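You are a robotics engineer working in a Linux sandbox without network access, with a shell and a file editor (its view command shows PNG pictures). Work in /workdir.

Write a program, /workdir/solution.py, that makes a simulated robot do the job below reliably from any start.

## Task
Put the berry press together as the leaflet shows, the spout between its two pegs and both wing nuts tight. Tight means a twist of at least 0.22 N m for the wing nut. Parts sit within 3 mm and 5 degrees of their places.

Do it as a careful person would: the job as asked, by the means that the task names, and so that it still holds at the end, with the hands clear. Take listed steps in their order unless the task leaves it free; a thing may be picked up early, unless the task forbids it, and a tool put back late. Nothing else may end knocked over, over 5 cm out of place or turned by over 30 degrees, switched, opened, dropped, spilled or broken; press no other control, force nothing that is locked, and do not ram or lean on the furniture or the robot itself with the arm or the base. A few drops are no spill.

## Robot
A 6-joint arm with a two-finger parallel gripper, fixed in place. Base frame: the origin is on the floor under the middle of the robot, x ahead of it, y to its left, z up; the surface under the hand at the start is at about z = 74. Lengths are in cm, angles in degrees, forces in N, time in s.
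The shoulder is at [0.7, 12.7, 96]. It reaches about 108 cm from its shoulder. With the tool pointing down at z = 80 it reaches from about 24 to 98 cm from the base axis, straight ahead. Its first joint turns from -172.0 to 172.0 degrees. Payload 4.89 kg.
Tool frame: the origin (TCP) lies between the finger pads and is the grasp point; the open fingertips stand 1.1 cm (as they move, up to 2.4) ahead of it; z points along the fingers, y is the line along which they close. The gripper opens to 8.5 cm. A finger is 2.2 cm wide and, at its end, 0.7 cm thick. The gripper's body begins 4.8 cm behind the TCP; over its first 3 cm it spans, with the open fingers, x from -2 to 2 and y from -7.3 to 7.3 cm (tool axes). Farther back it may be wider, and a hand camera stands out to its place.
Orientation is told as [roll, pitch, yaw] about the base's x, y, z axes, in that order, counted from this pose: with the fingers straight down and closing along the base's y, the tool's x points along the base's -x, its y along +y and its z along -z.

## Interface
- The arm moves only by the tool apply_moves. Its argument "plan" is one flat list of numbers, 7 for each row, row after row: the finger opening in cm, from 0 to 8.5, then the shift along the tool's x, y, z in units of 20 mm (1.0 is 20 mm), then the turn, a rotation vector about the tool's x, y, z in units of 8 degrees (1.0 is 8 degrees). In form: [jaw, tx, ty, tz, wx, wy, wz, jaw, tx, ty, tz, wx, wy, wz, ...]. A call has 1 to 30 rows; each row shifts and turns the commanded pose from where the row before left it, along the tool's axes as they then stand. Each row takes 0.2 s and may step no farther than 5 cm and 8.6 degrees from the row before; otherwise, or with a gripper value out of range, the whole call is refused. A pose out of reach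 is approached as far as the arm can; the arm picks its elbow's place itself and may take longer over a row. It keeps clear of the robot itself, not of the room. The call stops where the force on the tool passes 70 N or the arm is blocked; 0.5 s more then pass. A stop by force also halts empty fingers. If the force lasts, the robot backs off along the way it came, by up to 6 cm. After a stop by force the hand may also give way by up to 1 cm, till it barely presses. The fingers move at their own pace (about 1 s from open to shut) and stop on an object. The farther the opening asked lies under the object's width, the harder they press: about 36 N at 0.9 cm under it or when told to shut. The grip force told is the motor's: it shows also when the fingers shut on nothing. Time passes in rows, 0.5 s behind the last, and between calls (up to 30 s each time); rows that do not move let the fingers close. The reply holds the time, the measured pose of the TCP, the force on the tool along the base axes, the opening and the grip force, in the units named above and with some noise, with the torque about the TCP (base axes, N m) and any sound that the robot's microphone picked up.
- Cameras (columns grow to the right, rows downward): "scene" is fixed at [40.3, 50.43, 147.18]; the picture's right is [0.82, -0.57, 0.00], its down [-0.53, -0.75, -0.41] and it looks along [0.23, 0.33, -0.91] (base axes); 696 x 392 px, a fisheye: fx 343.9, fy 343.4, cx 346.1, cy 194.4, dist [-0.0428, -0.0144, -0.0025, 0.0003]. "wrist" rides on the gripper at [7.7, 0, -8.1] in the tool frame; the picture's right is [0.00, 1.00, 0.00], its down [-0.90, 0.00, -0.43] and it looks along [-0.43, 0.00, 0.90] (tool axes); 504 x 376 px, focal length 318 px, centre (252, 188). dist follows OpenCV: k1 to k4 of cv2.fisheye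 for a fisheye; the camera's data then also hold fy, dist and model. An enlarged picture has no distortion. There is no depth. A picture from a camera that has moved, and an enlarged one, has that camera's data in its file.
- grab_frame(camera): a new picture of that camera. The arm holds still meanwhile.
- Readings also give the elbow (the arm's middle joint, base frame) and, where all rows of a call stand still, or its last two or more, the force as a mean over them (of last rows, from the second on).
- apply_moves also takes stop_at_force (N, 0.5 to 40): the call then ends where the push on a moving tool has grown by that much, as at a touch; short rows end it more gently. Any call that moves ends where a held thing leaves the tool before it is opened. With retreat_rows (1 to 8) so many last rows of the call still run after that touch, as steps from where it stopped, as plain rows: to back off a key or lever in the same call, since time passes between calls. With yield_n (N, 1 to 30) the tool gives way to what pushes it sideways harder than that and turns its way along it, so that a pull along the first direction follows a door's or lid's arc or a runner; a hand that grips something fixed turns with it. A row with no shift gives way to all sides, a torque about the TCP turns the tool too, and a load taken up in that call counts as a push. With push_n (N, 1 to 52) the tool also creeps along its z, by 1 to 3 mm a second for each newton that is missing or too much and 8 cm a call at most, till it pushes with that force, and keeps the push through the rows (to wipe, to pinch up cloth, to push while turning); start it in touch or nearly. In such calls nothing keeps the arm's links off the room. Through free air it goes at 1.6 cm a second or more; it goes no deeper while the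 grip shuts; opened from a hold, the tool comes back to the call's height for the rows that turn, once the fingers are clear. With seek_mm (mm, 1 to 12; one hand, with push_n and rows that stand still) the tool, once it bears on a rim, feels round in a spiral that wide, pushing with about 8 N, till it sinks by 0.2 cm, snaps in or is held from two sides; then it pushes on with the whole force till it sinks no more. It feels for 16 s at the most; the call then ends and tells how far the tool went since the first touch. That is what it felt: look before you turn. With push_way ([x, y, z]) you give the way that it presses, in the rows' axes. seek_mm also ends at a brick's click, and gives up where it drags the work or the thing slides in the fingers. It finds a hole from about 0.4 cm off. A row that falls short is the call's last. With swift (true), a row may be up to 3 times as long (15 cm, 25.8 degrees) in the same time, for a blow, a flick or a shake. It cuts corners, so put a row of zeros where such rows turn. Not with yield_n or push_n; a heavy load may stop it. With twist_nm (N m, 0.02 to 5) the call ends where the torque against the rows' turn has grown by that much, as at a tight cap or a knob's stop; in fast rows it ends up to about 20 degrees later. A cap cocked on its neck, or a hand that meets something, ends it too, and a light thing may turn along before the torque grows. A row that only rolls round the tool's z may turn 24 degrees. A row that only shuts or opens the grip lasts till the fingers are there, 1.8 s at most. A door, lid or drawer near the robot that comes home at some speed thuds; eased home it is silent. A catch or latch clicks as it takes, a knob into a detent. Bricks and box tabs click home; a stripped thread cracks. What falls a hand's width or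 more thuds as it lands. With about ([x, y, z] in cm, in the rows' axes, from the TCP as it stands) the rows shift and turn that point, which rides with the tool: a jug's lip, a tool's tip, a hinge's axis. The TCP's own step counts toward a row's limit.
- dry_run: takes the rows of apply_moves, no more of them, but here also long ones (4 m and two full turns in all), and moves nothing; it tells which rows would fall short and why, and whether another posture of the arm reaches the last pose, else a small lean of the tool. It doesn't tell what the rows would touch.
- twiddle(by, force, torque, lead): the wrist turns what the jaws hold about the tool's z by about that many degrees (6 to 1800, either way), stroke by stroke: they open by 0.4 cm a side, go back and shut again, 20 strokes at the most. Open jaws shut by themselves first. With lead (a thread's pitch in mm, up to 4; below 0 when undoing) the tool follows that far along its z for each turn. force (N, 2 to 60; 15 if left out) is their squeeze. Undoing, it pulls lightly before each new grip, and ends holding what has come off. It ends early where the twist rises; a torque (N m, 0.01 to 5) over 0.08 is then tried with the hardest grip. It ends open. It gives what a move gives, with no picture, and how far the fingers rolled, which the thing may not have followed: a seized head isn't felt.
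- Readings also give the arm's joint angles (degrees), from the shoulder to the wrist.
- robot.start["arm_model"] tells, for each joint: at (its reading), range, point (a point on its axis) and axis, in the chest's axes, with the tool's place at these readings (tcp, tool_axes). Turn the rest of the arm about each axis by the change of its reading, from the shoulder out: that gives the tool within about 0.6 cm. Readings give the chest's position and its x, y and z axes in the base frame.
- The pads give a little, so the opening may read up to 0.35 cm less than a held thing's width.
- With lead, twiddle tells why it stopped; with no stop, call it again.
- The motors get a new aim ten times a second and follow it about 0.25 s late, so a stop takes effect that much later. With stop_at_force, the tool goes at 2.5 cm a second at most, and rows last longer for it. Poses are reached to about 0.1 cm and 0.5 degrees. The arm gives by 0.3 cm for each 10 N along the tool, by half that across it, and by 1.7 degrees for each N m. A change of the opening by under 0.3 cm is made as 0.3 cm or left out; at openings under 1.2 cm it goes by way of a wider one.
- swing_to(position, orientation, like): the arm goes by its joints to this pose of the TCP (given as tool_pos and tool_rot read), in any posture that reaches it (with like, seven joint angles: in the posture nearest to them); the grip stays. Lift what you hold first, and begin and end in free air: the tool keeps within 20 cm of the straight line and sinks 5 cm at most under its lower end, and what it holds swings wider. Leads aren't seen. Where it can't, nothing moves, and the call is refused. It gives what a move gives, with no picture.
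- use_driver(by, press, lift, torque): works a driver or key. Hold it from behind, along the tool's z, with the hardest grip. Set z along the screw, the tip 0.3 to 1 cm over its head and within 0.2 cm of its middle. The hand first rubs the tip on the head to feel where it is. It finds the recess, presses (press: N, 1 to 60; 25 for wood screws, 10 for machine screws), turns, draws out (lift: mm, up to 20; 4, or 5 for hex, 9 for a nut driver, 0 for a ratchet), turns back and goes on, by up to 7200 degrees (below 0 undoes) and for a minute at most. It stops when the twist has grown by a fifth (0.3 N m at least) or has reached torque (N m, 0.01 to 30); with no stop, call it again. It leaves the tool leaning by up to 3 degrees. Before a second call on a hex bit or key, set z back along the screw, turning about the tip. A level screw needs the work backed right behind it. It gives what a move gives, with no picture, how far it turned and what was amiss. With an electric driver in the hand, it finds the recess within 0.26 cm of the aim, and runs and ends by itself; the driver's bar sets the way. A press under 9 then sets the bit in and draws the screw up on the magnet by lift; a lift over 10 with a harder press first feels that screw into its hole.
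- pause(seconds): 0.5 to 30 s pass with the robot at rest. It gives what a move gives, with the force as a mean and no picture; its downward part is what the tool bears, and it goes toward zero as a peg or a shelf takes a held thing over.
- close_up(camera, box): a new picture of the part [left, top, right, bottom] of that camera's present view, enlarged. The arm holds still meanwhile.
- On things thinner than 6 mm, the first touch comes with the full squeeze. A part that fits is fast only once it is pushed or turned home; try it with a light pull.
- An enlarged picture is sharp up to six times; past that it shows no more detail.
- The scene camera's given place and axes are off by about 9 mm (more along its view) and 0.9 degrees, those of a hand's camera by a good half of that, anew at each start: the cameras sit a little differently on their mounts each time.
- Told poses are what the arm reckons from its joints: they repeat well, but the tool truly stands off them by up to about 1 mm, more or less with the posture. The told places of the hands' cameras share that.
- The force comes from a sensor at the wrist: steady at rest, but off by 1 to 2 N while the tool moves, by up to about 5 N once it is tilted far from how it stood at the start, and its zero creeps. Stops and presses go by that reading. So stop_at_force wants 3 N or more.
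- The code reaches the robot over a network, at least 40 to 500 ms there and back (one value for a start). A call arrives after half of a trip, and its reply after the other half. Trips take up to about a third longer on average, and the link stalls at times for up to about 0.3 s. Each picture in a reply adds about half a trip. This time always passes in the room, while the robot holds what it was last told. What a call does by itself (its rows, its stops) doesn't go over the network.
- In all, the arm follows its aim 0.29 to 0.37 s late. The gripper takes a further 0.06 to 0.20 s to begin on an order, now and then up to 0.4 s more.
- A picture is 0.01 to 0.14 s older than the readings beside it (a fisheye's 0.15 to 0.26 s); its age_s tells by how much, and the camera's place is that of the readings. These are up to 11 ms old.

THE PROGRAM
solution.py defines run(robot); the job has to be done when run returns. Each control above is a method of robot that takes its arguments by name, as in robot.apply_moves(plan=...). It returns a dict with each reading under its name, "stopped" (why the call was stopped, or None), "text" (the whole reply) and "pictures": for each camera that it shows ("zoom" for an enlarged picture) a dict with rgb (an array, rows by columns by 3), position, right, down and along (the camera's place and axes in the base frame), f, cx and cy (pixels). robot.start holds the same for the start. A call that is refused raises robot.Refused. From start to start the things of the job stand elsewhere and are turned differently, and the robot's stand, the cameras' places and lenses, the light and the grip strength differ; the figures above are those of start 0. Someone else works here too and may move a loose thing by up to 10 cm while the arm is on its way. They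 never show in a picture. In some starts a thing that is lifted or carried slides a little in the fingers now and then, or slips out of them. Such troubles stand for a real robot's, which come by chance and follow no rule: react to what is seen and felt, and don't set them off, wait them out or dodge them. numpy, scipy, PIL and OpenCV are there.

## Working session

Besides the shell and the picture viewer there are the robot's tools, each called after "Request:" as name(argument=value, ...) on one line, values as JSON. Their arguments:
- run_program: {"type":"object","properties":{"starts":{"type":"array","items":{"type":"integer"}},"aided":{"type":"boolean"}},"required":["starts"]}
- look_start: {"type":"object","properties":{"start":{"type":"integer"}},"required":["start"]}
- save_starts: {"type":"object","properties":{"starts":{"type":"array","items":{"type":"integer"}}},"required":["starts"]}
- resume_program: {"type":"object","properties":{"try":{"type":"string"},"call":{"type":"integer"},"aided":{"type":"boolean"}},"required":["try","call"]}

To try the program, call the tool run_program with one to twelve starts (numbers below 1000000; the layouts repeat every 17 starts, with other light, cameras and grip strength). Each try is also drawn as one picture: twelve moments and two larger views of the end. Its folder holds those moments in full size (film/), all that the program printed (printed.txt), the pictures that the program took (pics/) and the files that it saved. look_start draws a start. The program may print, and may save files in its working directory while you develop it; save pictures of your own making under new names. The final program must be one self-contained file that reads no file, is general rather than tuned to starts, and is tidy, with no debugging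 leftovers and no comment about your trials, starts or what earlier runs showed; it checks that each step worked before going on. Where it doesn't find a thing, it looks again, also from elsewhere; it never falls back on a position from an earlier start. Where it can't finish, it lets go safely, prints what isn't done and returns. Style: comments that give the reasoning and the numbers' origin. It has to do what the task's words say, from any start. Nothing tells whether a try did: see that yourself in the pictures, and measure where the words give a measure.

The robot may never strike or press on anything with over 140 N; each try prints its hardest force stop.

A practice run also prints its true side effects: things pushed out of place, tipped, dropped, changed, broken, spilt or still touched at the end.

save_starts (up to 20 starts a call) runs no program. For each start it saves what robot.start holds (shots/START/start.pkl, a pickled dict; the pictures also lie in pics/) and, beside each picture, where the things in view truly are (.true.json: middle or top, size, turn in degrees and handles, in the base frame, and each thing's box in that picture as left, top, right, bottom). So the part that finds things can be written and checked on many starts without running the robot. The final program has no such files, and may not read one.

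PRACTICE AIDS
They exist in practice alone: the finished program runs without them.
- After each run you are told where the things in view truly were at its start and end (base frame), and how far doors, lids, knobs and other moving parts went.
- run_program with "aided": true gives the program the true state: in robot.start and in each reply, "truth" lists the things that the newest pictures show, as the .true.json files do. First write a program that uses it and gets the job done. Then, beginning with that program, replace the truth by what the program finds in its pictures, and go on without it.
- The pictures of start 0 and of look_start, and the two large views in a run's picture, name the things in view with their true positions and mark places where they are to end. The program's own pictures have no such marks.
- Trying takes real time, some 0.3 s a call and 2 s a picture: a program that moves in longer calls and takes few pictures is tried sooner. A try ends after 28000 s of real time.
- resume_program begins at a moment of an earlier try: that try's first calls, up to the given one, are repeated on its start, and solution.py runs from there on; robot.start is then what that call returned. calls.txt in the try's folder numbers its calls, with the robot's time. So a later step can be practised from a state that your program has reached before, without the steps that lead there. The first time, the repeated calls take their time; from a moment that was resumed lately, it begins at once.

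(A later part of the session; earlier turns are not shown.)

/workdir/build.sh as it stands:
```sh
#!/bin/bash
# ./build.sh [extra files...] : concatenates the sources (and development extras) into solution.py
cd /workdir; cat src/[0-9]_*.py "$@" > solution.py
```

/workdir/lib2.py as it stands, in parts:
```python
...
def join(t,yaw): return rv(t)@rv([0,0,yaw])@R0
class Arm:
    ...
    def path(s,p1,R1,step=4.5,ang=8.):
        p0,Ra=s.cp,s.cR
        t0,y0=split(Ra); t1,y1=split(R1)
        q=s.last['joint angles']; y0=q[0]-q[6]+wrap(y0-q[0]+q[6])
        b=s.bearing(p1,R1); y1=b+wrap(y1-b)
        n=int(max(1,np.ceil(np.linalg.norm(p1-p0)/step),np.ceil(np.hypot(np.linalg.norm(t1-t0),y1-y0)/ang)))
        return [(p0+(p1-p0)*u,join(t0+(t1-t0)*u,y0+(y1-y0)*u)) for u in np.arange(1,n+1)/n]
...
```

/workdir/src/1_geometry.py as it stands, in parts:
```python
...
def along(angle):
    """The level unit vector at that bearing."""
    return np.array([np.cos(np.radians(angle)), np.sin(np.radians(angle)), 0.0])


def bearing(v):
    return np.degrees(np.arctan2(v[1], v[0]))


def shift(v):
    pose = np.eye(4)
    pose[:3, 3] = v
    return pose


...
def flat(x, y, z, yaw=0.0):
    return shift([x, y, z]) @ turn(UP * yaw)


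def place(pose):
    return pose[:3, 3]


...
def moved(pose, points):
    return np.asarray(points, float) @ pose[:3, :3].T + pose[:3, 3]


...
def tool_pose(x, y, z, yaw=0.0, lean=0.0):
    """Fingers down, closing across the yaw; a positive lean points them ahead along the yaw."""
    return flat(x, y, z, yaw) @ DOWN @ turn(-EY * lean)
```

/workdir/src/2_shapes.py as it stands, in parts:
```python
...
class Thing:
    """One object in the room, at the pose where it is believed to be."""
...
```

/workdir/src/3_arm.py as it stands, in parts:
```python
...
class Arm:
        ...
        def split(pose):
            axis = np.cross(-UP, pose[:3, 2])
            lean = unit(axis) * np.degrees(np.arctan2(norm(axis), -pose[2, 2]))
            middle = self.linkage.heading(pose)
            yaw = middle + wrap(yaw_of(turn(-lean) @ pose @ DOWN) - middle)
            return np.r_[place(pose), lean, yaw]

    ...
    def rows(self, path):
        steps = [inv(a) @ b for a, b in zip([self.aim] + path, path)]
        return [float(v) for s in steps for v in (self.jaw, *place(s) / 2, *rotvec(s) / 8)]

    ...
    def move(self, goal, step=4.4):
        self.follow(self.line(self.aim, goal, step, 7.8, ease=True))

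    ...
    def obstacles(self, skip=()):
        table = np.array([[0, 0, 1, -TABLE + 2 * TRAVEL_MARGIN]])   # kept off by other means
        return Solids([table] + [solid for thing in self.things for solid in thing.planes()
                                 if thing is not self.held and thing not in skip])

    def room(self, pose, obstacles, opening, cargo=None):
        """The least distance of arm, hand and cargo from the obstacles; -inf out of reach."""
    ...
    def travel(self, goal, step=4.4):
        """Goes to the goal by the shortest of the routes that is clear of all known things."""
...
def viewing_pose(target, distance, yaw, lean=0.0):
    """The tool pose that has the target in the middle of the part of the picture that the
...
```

```bash
cd /workdir && df -h . | tail -1 && cat > dev/collect.py <<'E'
import pickle
KINDS={'juice pan':PAN,'press stave':STAVE,'basket hoop':HOOP,'press ram':RAM,'press beam':BEAM,'wing nut':NUT,'berry press base':BASE,'stave holder':HOLDER,'leaflet':LEAFLET}
def true_pose(t):
    P=flat(*t['centre'][:2],t['foot_top_z'][0],t['yaw'])
    return P@shift([0,1.8,0]) if t['name']=='juice pan' else P
def run(robot):
    things=[]; arm=Arm(robot,things); D=[]; seen={}
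    def snap(tag,box=None):
        r=robot.grab_frame(camera='wrist') if box is None else robot.close_up(camera='wrist',box=box)
        p=list(r['pictures'].values())[0]
        D.append(dict(tag=tag,pic=dict(p,rgb=cv2.imencode('.png',p['rgb'])[1]),reading={k:v for k,v in arm.reading.items() if k not in('pictures','truth')}))
        for t in r.get('truth',[]):
            k=(t['name'],tuple(t['centre']))
            if k not in seen and t['name'] in KINDS:
                seen[k]=t; things.append(Thing(t['name'],KINDS[t['name']],true_pose(t)))
        return p
    def zoom(tag,p,P):
        d=P-p['position']; u=np.c_[d@p['right'],d@p['down']]/(d@p['along'])[:,None]*p['f']+[252,188]
        c=(u.min(0)+u.max(0))/2; h=max((u.max(0)-u.min(0))/[504,376])*.5*np.array([504,376])+np.array([4,3])*5
        lo=np.clip(c-h,0,None); hi=np.minimum(c+h,[504,376]); snap(tag,[int(v) for v in(*lo,*hi)])
    arm.move(at(np.r_[place(arm.aim)[:2],115],arm.aim))
    az=[-75,-45,-15,15,45,75]
    if arm.aim[1,3]>0: az=az[::-1]
    for r,z,lean,A in((48,118,0,az),(66,116,18,az[::-1])):
        for a in A:
            try: arm.travel(tool_pose(*(along(a)*r)[:2],z,a,lean)); snap('survey')
            except Setback as e: print(e,r,a)
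    def look(th,views,tag):
        P=moved(th.pose,th.shape.edges[:,:3]); c=(P.min(0)+P.max(0))/2; n=0
        for d,y,l in views:
            for dl in (0,12,24,-12):
                g=viewing_pose(c,d,bearing(c)+y,l+dl)
                if arm.room(g,arm.obstacles(),8.5)>2: break
            else: print('skip',tag,d,y,l); continue
            try: arm.travel(g)
            except Setback as e: print(e,tag,d,y,l); continue
            p=snap(tag+'_wide'); zoom(tag,p,P)
    for th in list(things):
        if th.shape is BASE: look(th,[(42,0,20),(38,-60,-10),(42,-130,15),(38,60,15),(42,130,-10),(34,0,-10)],'base')
    for th in sorted(things,key=lambda t:bearing(place(t.pose))):
        if th.shape in(PAN,HOOP,RAM,BEAM,NUT,HOLDER): look(th,[(38,0,5),(30,70,0)],th.name.split()[-1])
    pickle.dump(dict(D=D,truth=list(seen.values()),start={k:v for k,v in robot.start.items() if k!='pictures'}),open('data.pkl','wb'))
    print([(t['name'],t['centre'],t['yaw'],t['size']) for t in seen.values() if t['name'] in('leaflet','berry press base') or t['name'] not in KINDS])
E
./build.sh dev/collect.py
```

```text
/dev/vda        252G  1.8G   80G   3% /
```

Request:
run_program(starts=[0,1], aided=true)

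```text
start 0: the program ran to its end; ended at 166 s after 118 calls; force stops 0; side effects: none; picture: runs/038_start0/film.png
truly, at the start (base frame, cm): juice pan middle [73.4, 20.1, 75.4], turned -43.0 degrees; press stave middle [22.8, 50.7, 80.3], turned 36.0 degrees; press stave middle [25.8, 46.7, 80.3], turned 36.0 degrees; press stave middle [28.8, 42.7, 80.3], turned 36.0 degrees; press stave middle [31.8, 38.6, 80.3], turned 36.0 degrees; press stave middle [28.3, 54.7, 80.3], turned 36.0 degrees; press stave middle [31.3, 50.7, 80.3], turned 36.0 degrees; press stave middle [34.2, 46.7, 80.3], turned 36.0 degrees; press stave middle [37.2, 42.7, 80.3], turned 36.0 degrees; basket hoop middle [52.4, 67.5, 75.1], turned -126.0 degrees; press ram middle [42.1, 84.0, 80.0], turned 45.0 degrees; press beam middle [92.5, 17.3, 75.1], turned 43.0 degrees; wing nut middle [64.5, -2.7, 75.2], turned 135.0 degrees; wing nut middle [90.7, 5.1, 75.2], turned 18.0 degrees; berry press base middle [58.7, 39.6, 84.8], turned -45.0 degrees; stave holder middle [30.0, 46.7, 75.4], turned -54.0 degrees
truly, at the end (base frame, cm): juice pan middle [73.4, 20.1, 75.4], turned -43.0 degrees; press stave middle [22.8, 50.7, 80.3], turned 36.0 degrees; press stave middle [25.8, 46.7, 80.3], turned 36.0 degrees; press stave middle [28.8, 42.7, 80.3], turned 36.0 degrees; press stave middle [31.8, 38.6, 80.3], turned 36.0 degrees; press stave middle [28.3, 54.7, 80.3], turned 36.0 degrees; press stave middle [31.3, 50.7, 80.3], turned 36.0 degrees; press stave middle [34.2, 46.7, 80.3], turned 36.0 degrees; press stave middle [37.2, 42.7, 80.3], turned 36.0 degrees; basket hoop middle [52.4, 67.5, 75.1], turned -126.0 degrees; press ram middle [42.1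, 84.0, 80.0], turned 45.0 degrees; press beam middle [92.5, 17.3, 75.1], turned 43.0 degrees; wing nut middle [64.5, -2.7, 75.2], turned 135.0 degrees; wing nut middle [90.7, 5.1, 75.2], turned 18.0 degrees; stave holder middle [30.0, 46.7, 75.4], turned -54.0 degrees
[('berry press base', [58.7, 39.6, 84.8], -45.0, [25.0, 19.0, 21.6]), ('leaflet', [84.8, 52.8, 87.3], -40.0, [42.0, 19.3, 26.5])]

start 1: the program ran to its end; ended at 134 s after 111 calls; force stops 0; side effects: none; picture: runs/038_start1/film.png
truly, at the start (base frame, cm): juice pan middle [56.1, -51.0, 75.4], turned -91.0 degrees; press stave middle [54.8, 9.1, 80.3], turned -31.0 degrees; press stave middle [52.3, 4.8, 80.3], turned -31.0 degrees; press stave middle [49.7, 0.5, 80.3], turned -31.0 degrees; press stave middle [47.2, -3.8, 80.3], turned -31.0 degrees; press stave middle [60.7, 5.7, 80.3], turned -31.0 degrees; press stave middle [58.1, 1.4, 80.3], turned -31.0 degrees; press stave middle [55.6, -2.9, 80.3], turned -31.0 degrees; press stave middle [53.0, -7.2, 80.3], turned -31.0 degrees; basket hoop middle [82.9, -2.0, 75.1], turned -20.0 degrees; press ram middle [83.8, 15.7, 80.0], turned 17.0 degrees; press beam middle [60.8, -63.8, 75.1], turned 2.0 degrees; wing nut middle [52.1, -75.9, 75.2], turned 32.0 degrees; stave holder middle [53.9, 1.0, 75.4], turned -121.0 degrees
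truly, at the end (base frame, cm): juice pan middle [56.1, -51.0, 75.4], turned -91.0 degrees; press stave middle [54.8, 9.1, 80.3], turned -31.0 degrees; press stave middle [52.3, 4.8, 80.3], turned -31.0 degrees; press stave middle [49.7, 0.5, 80.3], turned -31.0 degrees; press stave middle [47.2, -3.8, 80.3], turned -31.0 degrees; press stave middle [60.7, 5.7, 80.3], turned -31.0 degrees; press stave middle [58.1, 1.4, 80.3], turned -31.0 degrees; press stave middle [55.6, -2.9, 80.3], turned -31.0 degrees; press stave middle [53.0, -7.2, 80.3], turned -31.0 degrees; basket hoop middle [82.9, -2.0, 75.1], turned -20.0 degrees; press ram middle [83.8, 15.7, 80.0], turned 17.0 degrees; press beam middle [60.8, -63.8, 75.1], turned 2.0 degrees; wing nut middle [52.1, -75.9, 75.2], turned 32.0 degrees; stave holder middle [53.9, 1.0, 75.4], turned -121.0 degrees
[('berry press base', [59.5, -28.5, 84.8], -90.0, [25.0, 19.0, 21.6]), ('leaflet', [95.4, -38.6, 87.3], -86.0, [42.0, 19.3, 26.5])]
```

Request:
run_program(starts=[3,4,5,6,9,10,12,13,14,15], aided=true)

```text
start 3: the program ran to its end; ended at 136 s after 114 calls; force stops 0; side effects: none; picture: runs/039_start3/film.png
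truly, at the start (base frame, cm): juice pan middle [89.5, 33.6, 75.4], turned -20.0 degrees; press stave middle [33.9, 63.0, 80.3], turned 19.0 degrees; press stave middle [35.5, 58.2, 80.3], turned 19.0 degrees; press stave middle [37.1, 53.5, 80.3], turned 19.0 degrees; press stave middle [38.7, 48.7, 80.3], turned 19.0 degrees; press stave middle [40.3, 65.1, 80.3], turned 19.0 degrees; press stave middle [41.9, 60.4, 80.3], turned 19.0 degrees; press stave middle [43.5, 55.7, 80.3], turned 19.0 degrees; press stave middle [45.1, 50.9, 80.3], turned 19.0 degrees; basket hoop middle [52.4, 76.5, 75.1], turned 159.0 degrees; press ram middle [36.1, 88.3, 80.0], turned 48.0 degrees; press beam middle [73.1, 11.9, 75.1], turned 84.0 degrees; wing nut middle [95.9, 2.3, 75.2], turned 45.0 degrees; wing nut middle [102.1, 13.1, 75.2], turned 167.0 degrees; stave holder middle [39.5, 56.9, 75.4], turned -71.0 degrees; berry press base middle [62.2, 43.1, 84.8], turned -45.0 degrees
truly, at the end (base frame, cm): juice pan middle [89.5, 33.6, 75.4], turned -20.0 degrees; press stave middle [33.9, 63.0, 80.3], turned 19.0 degrees; press stave middle [35.5, 58.2, 80.3], turned 19.0 degrees; press stave middle [37.1, 53.5, 80.3], turned 19.0 degrees; press stave middle [38.7, 48.7, 80.3], turned 19.0 degrees; press stave middle [40.3, 65.1, 80.3], turned 19.0 degrees; press stave middle [41.9, 60.4, 80.3], turned 19.0 degrees; press stave middle [43.5, 55.7, 80.3], turned 19.0 degrees; press stave middle [45.1, 50.9, 80.3], turned 19.0 degrees; basket hoop middle [52.4, 76.5, 75.1], turned 159.0 degrees; press ram middle [36.1, 88.3, 80.0], turned 48.0 degrees; press beam middle [73.1, 11.9, 75.1], turned 84.0 degrees; wing nut middle [95.9, 2.3, 75.2], turned 45.0 degrees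; wing nut middle [102.1, 13.1, 75.2], turned 167.0 degrees; stave holder middle [39.5, 56.9, 75.4], turned -71.0 degrees
skip nut 30 70 0
[('berry press base', [62.2, 43.1, 84.8], -45.0, [25.0, 19.0, 21.6]), ('leaflet', [91.3, 67.0, 87.3], -45.0, [42.0, 19.3, 26.5])]

start 4: the program ran to its end; ended at 156 s after 114 calls; force stops 0; side effects: none; picture: runs/039_start4/film.png
truly, at the start (base frame, cm): juice pan middle [52.6, -61.3, 75.4], turned -92.0 degrees; press stave middle [58.5, -6.5, 80.3], turned -2.0 degrees; press stave middle [58.3, -11.5, 80.3], turned -2.0 degrees; press stave middle [58.2, -16.5, 80.3], turned -2.0 degrees; press stave middle [58.0, -21.5, 80.3], turned -2.0 degrees; press stave middle [65.3, -6.7, 80.3], turned -2.0 degrees; press stave middle [65.1, -11.7, 80.3], turned -2.0 degrees; press stave middle [65.0, -16.7, 80.3], turned -2.0 degrees; press stave middle [64.8, -21.7, 80.3], turned -2.0 degrees; basket hoop middle [88.5, -13.4, 75.1], turned 96.0 degrees; press ram middle [46.8, 7.0, 80.0], turned -147.0 degrees; press beam middle [50.5, -77.0, 75.1], turned -7.0 degrees; wing nut middle [33.1, -71.4, 75.2], turned 19.0 degrees; wing nut middle [49.0, -87.3, 75.2], turned 154.0 degrees
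truly, at the end (base frame, cm): juice pan middle [52.6, -61.3, 75.4], turned -92.0 degrees; press stave middle [58.5, -6.5, 80.3], turned -2.0 degrees; press stave middle [58.3, -11.5, 80.3], turned -2.0 degrees; press stave middle [58.2, -16.5, 80.3], turned -2.0 degrees; press stave middle [58.0, -21.5, 80.3], turned -2.0 degrees; press stave middle [65.3, -6.7, 80.3], turned -2.0 degrees; press stave middle [65.1, -11.7, 80.3], turned -2.0 degrees; press stave middle [65.0, -16.7, 80.3], turned -2.0 degrees; press stave middle [64.8, -21.7, 80.3], turned -2.0 degrees; basket hoop middle [88.5, -13.4, 75.1], turned 96.0 degrees; press ram middle [46.8, 7.0, 80.0], turned -147.0 degrees; press beam middle [50.5, -77.0, 75.1], turned -7.0 degrees; wing nut middle [33.1, -71.4, 75.2], turned 19.0 degrees; wing nut middle [49.0, -87.3, 75.2], turned 154.0 degrees; stave holder middle [61.6, -14.1, 75.4], turned -92.0 degrees
skip nut 30 70 0
[('berry press base', [59.5, -38.5, 84.8], -90.0, [25.0, 19.0, 21.6]), ('leaflet', [88.2, -48.7, 87.3], -103.0, [42.0, 19.3, 26.5])]

start 5: the program ran to its end; ended at 151 s after 118 calls; force stops 0; side effects: none; picture: runs/039_start5/film.png
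truly, at the start (base frame, cm): juice pan middle [67.7, 19.8, 75.4], turned -45.0 degrees; press stave middle [22.0, 54.9, 80.3], turned 48.0 degrees; press stave middle [25.7, 51.5, 80.3], turned 48.0 degrees; press stave middle [29.5, 48.2, 80.3], turned 48.0 degrees; press stave middle [33.2, 44.9, 80.3], turned 48.0 degrees; press stave middle [26.5, 60.0, 80.3], turned 48.0 degrees; press stave middle [30.3, 56.6, 80.3], turned 48.0 degrees; press stave middle [34.0, 53.3, 80.3], turned 48.0 degrees; press stave middle [37.7, 50.0, 80.3], turned 48.0 degrees; basket hoop middle [35.2, 75.6, 75.1], turned 131.0 degrees; press ram middle [15.6, 64.6, 80.0], turned -15.0 degrees; press beam middle [78.6, 14.0, 75.1], turned 45.0 degrees; wing nut middle [76.6, 1.6, 75.2], turned -32.0 degrees; wing nut middle [88.9, 30.6, 75.2], turned 81.0 degrees; stave holder middle [29.9, 52.4, 75.4], turned -42.0 degrees; berry press base middle [51.6, 39.6, 84.8], turned -45.0 degrees
truly, at the end (base frame, cm): juice pan middle [67.7, 19.8, 75.4], turned -45.0 degrees; press stave middle [22.0, 54.9, 80.3], turned 48.0 degrees; press stave middle [25.7, 51.5, 80.3], turned 48.0 degrees; press stave middle [29.5, 48.2, 80.3], turned 48.0 degrees; press stave middle [33.2, 44.9, 80.3], turned 48.0 degrees; press stave middle [26.5, 60.0, 80.3], turned 48.0 degrees; press stave middle [30.3, 56.6, 80.3], turned 48.0 degrees; press stave middle [34.0, 53.3, 80.3], turned 48.0 degrees; press stave middle [37.7, 50.0, 80.3], turned 48.0 degrees; basket hoop middle [35.2, 75.6, 75.1], turned 131.0 degrees; press ram middle [15.6, 64.6, 80.0], turned -15.0 degrees; press beam middle [78.6, 14.0, 75.1], turned 45.0 degrees; wing nut middle [76.6, 1.6, 75.2], turned -32.0 degrees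; wing nut middle [88.9, 30.6, 75.2], turned 81.0 degrees; stave holder middle [29.9, 52.4, 75.4], turned -42.0 degrees
[('berry press base', [51.6, 39.6, 84.8], -45.0, [25.0, 19.0, 21.6]), ('leaflet', [71.4, 65.5, 87.3], -56.0, [42.0, 19.3, 26.5])]

start 6: the program ran to its end; ended at 151 s after 118 calls; force stops 0; side effects: none; picture: runs/039_start6/film.png
truly, at the start (base frame, cm): juice pan middle [75.9, 7.8, 75.4], turned -45.0 degrees; press stave middle [27.1, 43.7, 80.3], turned 34.0 degrees; press stave middle [29.9, 39.5, 80.3], turned 34.0 degrees; press stave middle [32.7, 35.4, 80.3], turned 34.0 degrees; press stave middle [35.5, 31.3, 80.3], turned 34.0 degrees; press stave middle [32.7, 47.5, 80.3], turned 34.0 degrees; press stave middle [35.5, 43.4, 80.3], turned 34.0 degrees; press stave middle [38.3, 39.2, 80.3], turned 34.0 degrees; press stave middle [41.1, 35.1, 80.3], turned 34.0 degrees; basket hoop middle [63.8, 55.0, 75.1], turned 134.0 degrees; press ram middle [46.6, 66.6, 80.0], turned -179.0 degrees; press beam middle [90.8, 4.0, 75.1], turned 46.0 degrees; wing nut middle [78.9, -8.6, 75.2], turned -122.0 degrees; wing nut middle [99.8, -1.0, 75.2], turned -133.0 degrees; stave holder middle [34.1, 39.4, 75.4], turned -56.0 degrees; berry press base middle [62.2, 29.0, 84.8], turned -45.0 degrees
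truly, at the end (base frame, cm): juice pan middle [75.9, 7.8, 75.4], turned -45.0 degrees; press stave middle [27.1, 43.7, 80.3], turned 34.0 degrees; press stave middle [29.9, 39.5, 80.3], turned 34.0 degrees; press stave middle [32.7, 35.4, 80.3], turned 34.0 degrees; press stave middle [35.5, 31.3, 80.3], turned 34.0 degrees; press stave middle [32.7, 47.5, 80.3], turned 34.0 degrees; press stave middle [35.5, 43.4, 80.3], turned 34.0 degrees; press stave middle [38.3, 39.2, 80.3], turned 34.0 degrees; press stave middle [41.1, 35.1, 80.3], turned 34.0 degrees; basket hoop middle [63.8, 55.0, 75.1], turned 134.0 degrees; press ram middle [46.6, 66.6, 80.0], turned -179.0 degrees; press beam middle [90.8, 4.0, 75.1], turned 46.0 degrees; wing nut middle [78.9, -8.6, 75.2], turned -122.0 degrees; wing nut middle [99.8, -1.0, 75.2], turned -133.0 degrees; stave holder middle [34.1, 39.4, 75.4], turned -56.0 degrees
[('berry press base', [62.2, 29.0, 84.8], -45.0, [25.0, 19.0, 21.6]), ('leaflet', [94.6, 41.3, 87.3], -29.0, [42.0, 19.3, 26.5])]

start 9: the program ran to its end; ended at 137 s after 110 calls; force stops 0; side effects: none; picture: runs/039_start9/film.png
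truly, at the start (base frame, cm): juice pan middle [83.8, -57.8, 75.4], turned 176.0 degrees; press stave middle [57.9, 6.4, 80.3], turned 8.0 degrees; press stave middle [58.5, 1.5, 80.3], turned 8.0 degrees; press stave middle [59.2, -3.5, 80.3], turned 8.0 degrees; press stave middle [59.9, -8.4, 80.3], turned 8.0 degrees; press stave middle [64.6, 7.3, 80.3], turned 8.0 degrees; press stave middle [65.3, 2.4, 80.3], turned 8.0 degrees; press stave middle [65.9, -2.6, 80.3], turned 8.0 degrees; press stave middle [66.6, -7.6, 80.3], turned 8.0 degrees; basket hoop middle [95.7, -2.6, 75.1], turned -160.0 degrees; press ram middle [79.9, 18.1, 80.0], turned -123.0 degrees; press beam middle [54.1, -63.9, 75.1], turned -109.0 degrees; wing nut middle [64.2, -64.8, 75.2], turned -141.0 degrees; wing nut middle [74.4, -76.3, 75.2], turned 177.0 degrees
truly, at the end (base frame, cm): juice pan middle [83.8, -57.8, 75.4], turned 176.0 degrees; press stave middle [57.9, 6.4, 80.3], turned 8.0 degrees; press stave middle [58.5, 1.5, 80.3], turned 8.0 degrees; press stave middle [59.2, -3.5, 80.3], turned 8.0 degrees; press stave middle [59.9, -8.4, 80.3], turned 8.0 degrees; press stave middle [64.6, 7.3, 80.3], turned 8.0 degrees; press stave middle [65.3, 2.4, 80.3], turned 8.0 degrees; press stave middle [65.9, -2.6, 80.3], turned 8.0 degrees; press stave middle [66.6, -7.6, 80.3], turned 8.0 degrees; basket hoop middle [95.7, -2.6, 75.1], turned -160.0 degrees; press ram middle [79.9, 18.1, 80.0], turned -123.0 degrees; press beam middle [54.1, -63.9, 75.1], turned -109.0 degrees; wing nut middle [64.2, -64.8, 75.2], turned -141.0 degrees; wing nut middle [74.4, -76.3, 75.2], turned 177.0 degrees; stave holder middle [62.2, -0.6, 75.4], turned -82.0 degrees
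skip nut 30 70 0
skip pan 30 70 0
[('berry press base', [74.5, -28.5, 84.8], -90.0, [25.0, 19.0, 21.6]), ('leaflet', [109.9, -39.9, 87.3], -91.0, [42.0, 19.3, 26.5])]

start 10: the program ran to its end; ended at 167 s after 118 calls; force stops 0; side effects: none; picture: runs/039_start10/film.png
truly, at the start (base frame, cm): juice pan middle [86.7, 6.7, 75.4], turned -38.0 degrees; press stave middle [31.9, 39.0, 80.3], turned 40.0 degrees; press stave middle [35.1, 35.1, 80.3], turned 40.0 degrees; press stave middle [38.3, 31.3, 80.3], turned 40.0 degrees; press stave middle [41.5, 27.5, 80.3], turned 40.0 degrees; press stave middle [37.1, 43.3, 80.3], turned 40.0 degrees; press stave middle [40.3, 39.5, 80.3], turned 40.0 degrees; press stave middle [43.5, 35.7, 80.3], turned 40.0 degrees; press stave middle [46.7, 31.8, 80.3], turned 40.0 degrees; basket hoop middle [54.0, 49.6, 75.1], turned 53.0 degrees; press ram middle [26.7, 51.5, 80.0], turned -100.0 degrees; press beam middle [58.9, -1.0, 75.1], turned -56.0 degrees; wing nut middle [98.4, -11.2, 75.2], turned 169.0 degrees; stave holder middle [39.3, 35.4, 75.4], turned -50.0 degrees; berry press base middle [65.8, 25.5, 84.8], turned -45.0 degrees
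truly, at the end (base frame, cm): juice pan middle [86.7, 6.7, 75.4], turned -38.0 degrees; press stave middle [31.9, 39.0, 80.3], turned 40.0 degrees; press stave middle [35.1, 35.1, 80.3], turned 40.0 degrees; press stave middle [38.3, 31.3, 80.3], turned 40.0 degrees; press stave middle [41.5, 27.5, 80.3], turned 40.0 degrees; press stave middle [37.1, 43.3, 80.3], turned 40.0 degrees; press stave middle [40.3, 39.5, 80.3], turned 40.0 degrees; press stave middle [43.5, 35.7, 80.3], turned 40.0 degrees; press stave middle [46.7, 31.8, 80.3], turned 40.0 degrees; basket hoop middle [54.0, 49.6, 75.1], turned 53.0 degrees; press ram middle [26.7, 51.5, 80.0], turned -100.0 degrees; press beam middle [58.9, -1.0, 75.1], turned -56.0 degrees; wing nut middle [92.9, -15.9, 75.2], turned 88.0 degrees; wing nut middle [98.4, -11.2, 75.2], turned 169.0 degrees; stave holder middle [39.3, 35.4, 75.4], turned -50.0 degrees
[('berry press base', [65.8, 25.5, 84.8], -45.0, [25.0, 19.0, 21.6]), ('leaflet', [87.8, 56.4, 87.3], -43.0, [42.0, 19.3, 26.5])]

start 12: the program ran to its end; ended at 166 s after 119 calls; force stops 0; side effects: none; picture: runs/039_start12/film.png
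truly, at the start (base frame, cm): juice pan middle [78.9, -38.5, 75.4], turned -93.0 degrees; press stave middle [57.8, 23.0, 80.3], turned -30.0 degrees; press stave middle [55.3, 18.6, 80.3], turned -30.0 degrees; press stave middle [52.9, 14.3, 80.3], turned -30.0 degrees; press stave middle [50.4, 10.0, 80.3], turned -30.0 degrees; press stave middle [63.7, 19.6, 80.3], turned -30.0 degrees; press stave middle [61.2, 15.3, 80.3], turned -30.0 degrees; press stave middle [58.8, 10.9, 80.3], turned -30.0 degrees; press stave middle [56.3, 6.6, 80.3], turned -30.0 degrees; basket hoop middle [81.4, 14.3, 75.1], turned 21.0 degrees; press ram middle [81.7, 33.2, 80.0], turned -5.0 degrees; press beam middle [67.7, -51.4, 75.1], turned -2.0 degrees; stave holder middle [57.0, 14.8, 75.4], turned -120.0 degrees; berry press base middle [64.5, -13.5, 84.8], turned -90.0 degrees
truly, at the end (base frame, cm): juice pan middle [78.9, -38.5, 75.4], turned -93.0 degrees; press stave middle [57.8, 23.0, 80.3], turned -30.0 degrees; press stave middle [55.3, 18.6, 80.3], turned -30.0 degrees; press stave middle [52.9, 14.3, 80.3], turned -30.0 degrees; press stave middle [50.4, 10.0, 80.3], turned -30.0 degrees; press stave middle [63.7, 19.6, 80.3], turned -30.0 degrees; press stave middle [61.2, 15.3, 80.3], turned -30.0 degrees; press stave middle [58.8, 10.9, 80.3], turned -30.0 degrees; press stave middle [56.3, 6.6, 80.3], turned -30.0 degrees; basket hoop middle [81.4, 14.3, 75.1], turned 21.0 degrees; press ram middle [81.7, 33.2, 80.0], turned -5.0 degrees; stave holder middle [57.0, 14.8, 75.4], turned -120.0 degrees
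[('berry press base', [64.5, -13.5, 84.8], -90.0, [25.0, 19.0, 21.6]), ('leaflet', [101.9, -18.0, 87.3], -92.0, [42.0, 19.3, 26.5])]

start 13: the program ran to its end; ended at 163 s after 110 calls; force stops 0; side effects: none; picture: runs/039_start13/film.png
truly, at the start (base frame, cm): juice pan middle [85.3, 11.8, 75.4], turned -49.0 degrees; press stave middle [33.3, 36.1, 80.3], turned 80.0 degrees; press stave middle [38.2, 35.3, 80.3], turned 80.0 degrees; press stave middle [43.1, 34.4, 80.3], turned 80.0 degrees; press stave middle [48.0, 33.6, 80.3], turned 80.0 degrees; press stave middle [34.4, 42.8, 80.3], turned 80.0 degrees; press stave middle [39.3, 42.0, 80.3], turned 80.0 degrees; press stave middle [44.3, 41.1, 80.3], turned 80.0 degrees; press stave middle [49.2, 40.3, 80.3], turned 80.0 degrees; basket hoop middle [65.6, 60.3, 75.1], turned 116.0 degrees; press ram middle [30.3, 62.3, 80.0], turned -32.0 degrees; press beam middle [99.9, 6.4, 75.1], turned 39.0 degrees; wing nut middle [93.8, -16.3, 75.2], turned 150.0 degrees; wing nut middle [108.1, 3.9, 75.2], turned -77.0 degrees; stave holder middle [41.2, 38.2, 75.4], turned -10.0 degrees
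truly, at the end (base frame, cm): juice pan middle [85.3, 11.8, 75.4], turned -49.0 degrees; press stave middle [43.1, 34.4, 80.3], turned 80.0 degrees; press stave middle [48.0, 33.6, 80.3], turned 80.0 degrees; press stave middle [44.3, 41.1, 80.3], turned 80.0 degrees; press stave middle [49.2, 40.3, 80.3], turned 80.0 degrees; basket hoop middle [65.6, 60.3, 75.1], turned 116.0 degrees; press ram middle [30.3, 62.3, 80.0], turned -32.0 degrees; press beam middle [99.9, 6.4, 75.1], turned 39.0 degrees; wing nut middle [93.8, -16.3, 75.2], turned 150.0 degrees; wing nut middle [108.1, 3.9, 75.2], turned -77.0 degrees; stave holder middle [41.2, 38.2, 75.4], turned -10.0 degrees
skip nut 30 70 0
skip beam 30 70 0
[('berry press base', [69.3, 29.0, 84.8], -45.0, [25.0, 19.0, 21.6]), ('leaflet', [103.2, 45.6, 87.3], -40.0, [42.0, 19.3, 26.5])]

start 14: the program ran to its end; ended at 151 s after 110 calls; force stops 0; side effects: none; picture: runs/039_start14/film.png
truly, at the start (base frame, cm): juice pan middle [95.8, 27.5, 75.4], turned -43.0 degrees; press stave middle [36.8, 51.5, 80.3], turned 60.0 degrees; press stave middle [41.1, 49.0, 80.3], turned 60.0 degrees; press stave middle [45.5, 46.5, 80.3], turned 60.0 degrees; press stave middle [49.8, 44.1, 80.3], turned 60.0 degrees; press stave middle [40.2, 57.4, 80.3], turned 60.0 degrees; press stave middle [44.5, 54.9, 80.3], turned 60.0 degrees; press stave middle [48.9, 52.4, 80.3], turned 60.0 degrees; press stave middle [53.2, 50.0, 80.3], turned 60.0 degrees; basket hoop middle [61.6, 62.8, 75.1], turned 153.0 degrees; press ram middle [45.7, 76.7, 80.0], turned -116.0 degrees; press beam middle [98.1, 11.2, 75.1], turned 47.0 degrees; wing nut middle [108.5, 5.1, 75.2], turned -55.0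 degrees; berry press base middle [69.3, 36.1, 84.8], turned -45.0 degrees
truly, at the end (base frame, cm): juice pan middle [95.8, 27.5, 75.4], turned -43.0 degrees; press stave middle [36.8, 51.5, 80.3], turned 60.0 degrees; press stave middle [41.1, 49.0, 80.3], turned 60.0 degrees; press stave middle [40.2, 57.4, 80.3], turned 60.0 degrees; press stave middle [44.5, 54.9, 80.3], turned 60.0 degrees; press ram middle [45.7, 76.7, 80.0], turned -116.0 degrees; press beam middle [98.1, 11.2, 75.1], turned 47.0 degrees; stave holder middle [45.0, 50.7, 75.4], turned -30.0 degrees
skip nut 30 70 0
skip pan 30 70 0
[('berry press base', [69.3, 36.1, 84.8], -45.0, [25.0, 19.0, 21.6]), ('leaflet', [94.4, 60.1, 87.3], -45.0, [42.0, 19.3, 26.5])]

start 15: the program ran to its end; ended at 166 s after 118 calls; force stops 0; side effects: none; picture: runs/039_start15/film.png
truly, at the start (base frame, cm): juice pan middle [70.5, 18.1, 75.4], turned -45.0 degrees; press stave middle [15.4, 41.3, 80.3], turned 55.0 degrees; press stave middle [19.6, 38.4, 80.3], turned 55.0 degrees; press stave middle [23.7, 35.6, 80.3], turned 55.0 degrees; press stave middle [27.8, 32.7, 80.3], turned 55.0 degrees; press stave middle [19.3, 46.8, 80.3], turned 55.0 degrees; press stave middle [23.4, 44.0, 80.3], turned 55.0 degrees; press stave middle [27.5, 41.1, 80.3], turned 55.0 degrees; press stave middle [31.6, 38.3, 80.3], turned 55.0 degrees; basket hoop middle [48.7, 60.5, 75.1], turned -45.0 degrees; press ram middle [27.9, 69.4, 80.0], turned -76.0 degrees; press beam middle [75.8, 6.2, 75.1], turned 45.0 degrees; wing nut middle [78.7, -0.9, 75.2], turned 54.0 degrees; berry press base middle [51.6, 32.5, 84.8], turned -45.0 degrees; leaflet middle [84.3, 44.6,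 87.3], turned -42.0 degrees; stave holder middle [23.5, 39.8, 75.4], turned -35.0 degrees
truly, at the end (base frame, cm): juice pan middle [70.5, 18.1, 75.4], turned -45.0 degrees; press stave middle [15.4, 41.3, 80.3], turned 55.0 degrees; press stave middle [19.6, 38.4, 80.3], turned 55.0 degrees; press stave middle [23.7, 35.6, 80.3], turned 55.0 degrees; press stave middle [27.8, 32.7, 80.3], turned 55.0 degrees; press stave middle [19.3, 46.8, 80.3], turned 55.0 degrees; press stave middle [23.4, 44.0, 80.3], turned 55.0 degrees; press stave middle [27.5, 41.1, 80.3], turned 55.0 degrees; press stave middle [31.6, 38.3, 80.3], turned 55.0 degrees; basket hoop middle [48.7, 60.5, 75.1], turned -45.0 degrees; press ram middle [27.9, 69.4, 80.0], turned -76.0 degrees; press beam middle [75.8, 6.2, 75.1], turned 45.0 degrees; stave holder middle [23.5, 39.8, 75.4], turned -35.0 degrees
[('berry press base', [51.6, 32.5, 84.8], -45.0, [25.0, 19.0, 21.6]), ('leaflet', [84.3, 44.6, 87.3], -42.0, [42.0, 19.3, 26.5])]
```

```bash
cd /workdir; cat > tmp/data.py <<'E'
import pickle,glob,cv2,numpy as np
def load(k):
    f=glob.glob(f'/workdir/runs/03[89]_start{k}/data.pkl')[0]; d=pickle.load(open(f,'rb'))
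    for e in d['D']: e['pic']['rgb']=cv2.imdecode(e['pic']['rgb'],1)
    return d
def mont(ims,n,name='/workdir/tmp/m.png',s=1):
    ims=[cv2.resize(i,None,fx=s,fy=s,interpolation=cv2.INTER_AREA) for i in ims]
    while len(ims)%n: ims.append(ims[0]*0)
    cv2.imwrite(name,np.vstack([np.hstack(ims[k:k+n]) for k in range(0,len(ims),n)])[:,:,::-1])
STARTS=[0,1,3,4,5,6,9,10,12,13,14,15]
E
python3 - <<'E'
import sys; sys.path.insert(0,'tmp')
from data import *
d=load(0); mont([e['pic']['rgb'] for e in d['D'] if e['tag']=='survey'],4,s=.8)
E
```

```text
(no output)
```

View /workdir/tmp/m.png

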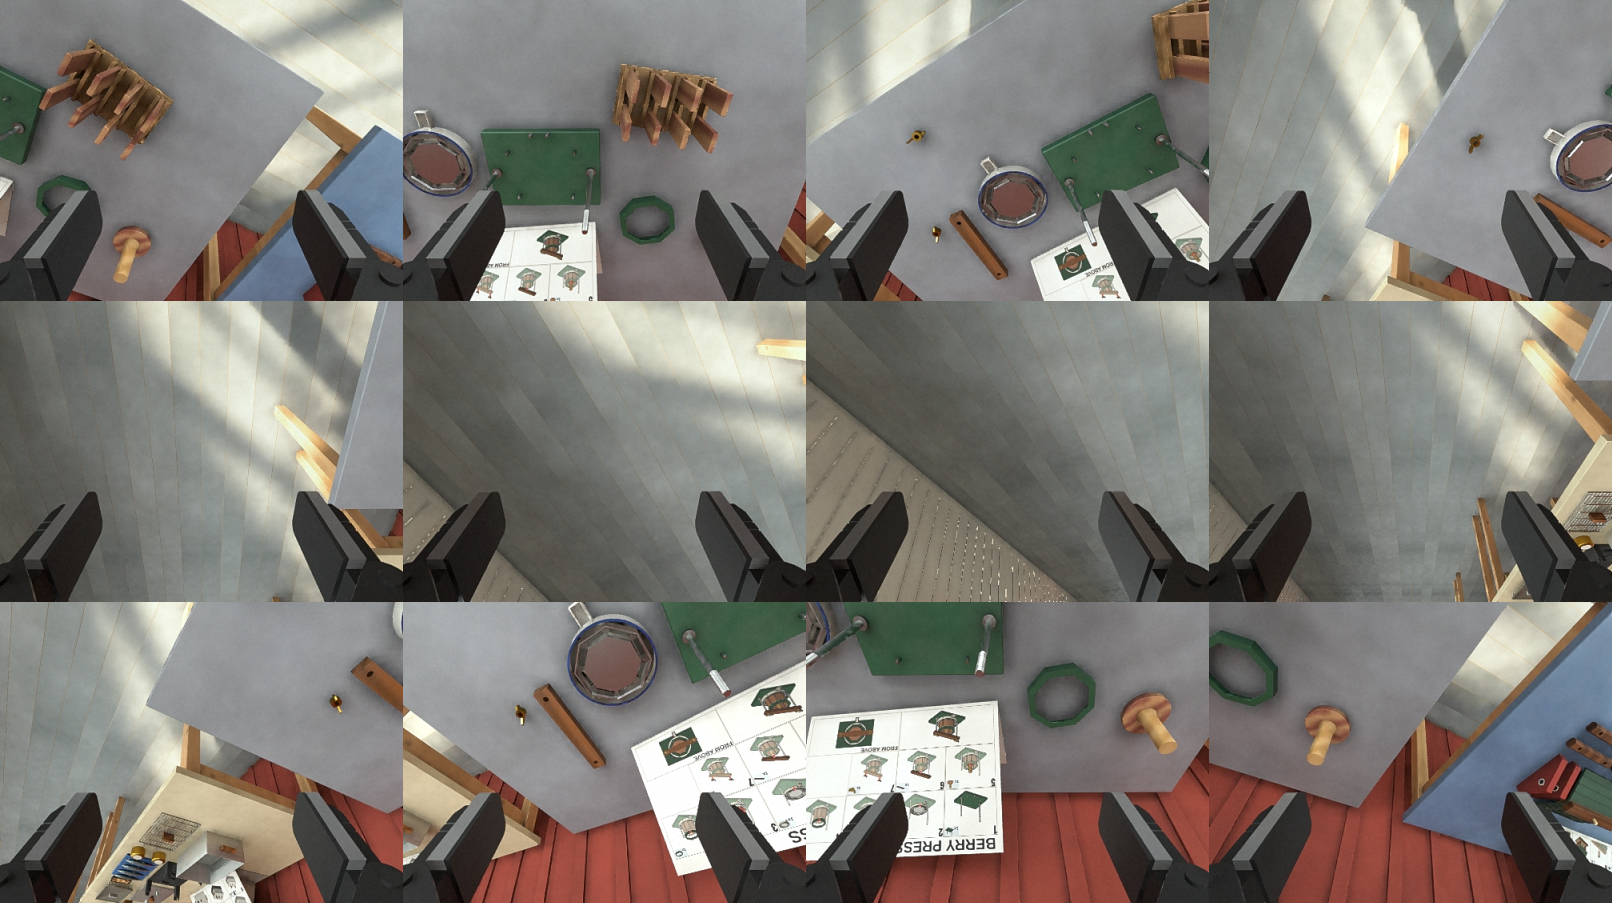

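```bash
cd /workdir && cat >> tmp/data.py <<'E'
def src(g,pat='[1-4]'):
    exec(''.join(open(f).read() for f in sorted(glob.glob(f'/workdir/src/{pat}_*.py'))),g)
    exec(open('/workdir/dev/collect.py').read().split('def run')[0],g)
np.set_printoptions(suppress=True,precision=2,linewidth=170)
E
cat > tmp/t_col.py <<'E'
import sys; sys.path.insert(0,'tmp')
from data import *
src(globals(),'[1-3]')
out=[]; rows=[]
for k in STARTS:
    d=load(k)
    for e in d['D']:
        if e['tag'] in('nut_wide','holder_wide','pan_wide') and k in(0,3,9,13,14,15) and not any(o[0]==(k,e['tag']) for o in out):
            im=cv2.GaussianBlur(e['pic']['rgb'].astype(np.float32),(0,0),.7); L=np.log(im+8)
            a,b=L[...,0]-L[...,1],L[...,1]-L[...,2]; g=(abs(a)<.2)&(abs(b)<.2)&(im[...,1]>50)&(im.max(2)<250)
            a=a-np.median(a[g]); b=b-np.median(b[g]); out.append(((k,e['tag']),a,b))
            H=np.histogram2d(b.ravel(),a.ravel(),(300,300),[[-1,2],[-1.2,1.8]])[0][::-1]
            H=np.uint8(np.clip(np.log1p(H)*70,0,255)); H=np.dstack([H]*3)
            for v in(-.5,0,.5,1,1.5):
                H[:,int((v+1.2)*100),2]=160 if v else 255; H[int((2-v)*100),:,2]=160 if v else 255
            cv2.putText(H,f"{k} {e['tag'][:-5]}",(2,14),0,.5,(255,255,0)); rows.append((e['tag'],H))
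mont([r[1] for r in sorted(rows,key=lambda r:r[0])],6)
E
python3 tmp/t_col.py
```

```text
(no output)
```

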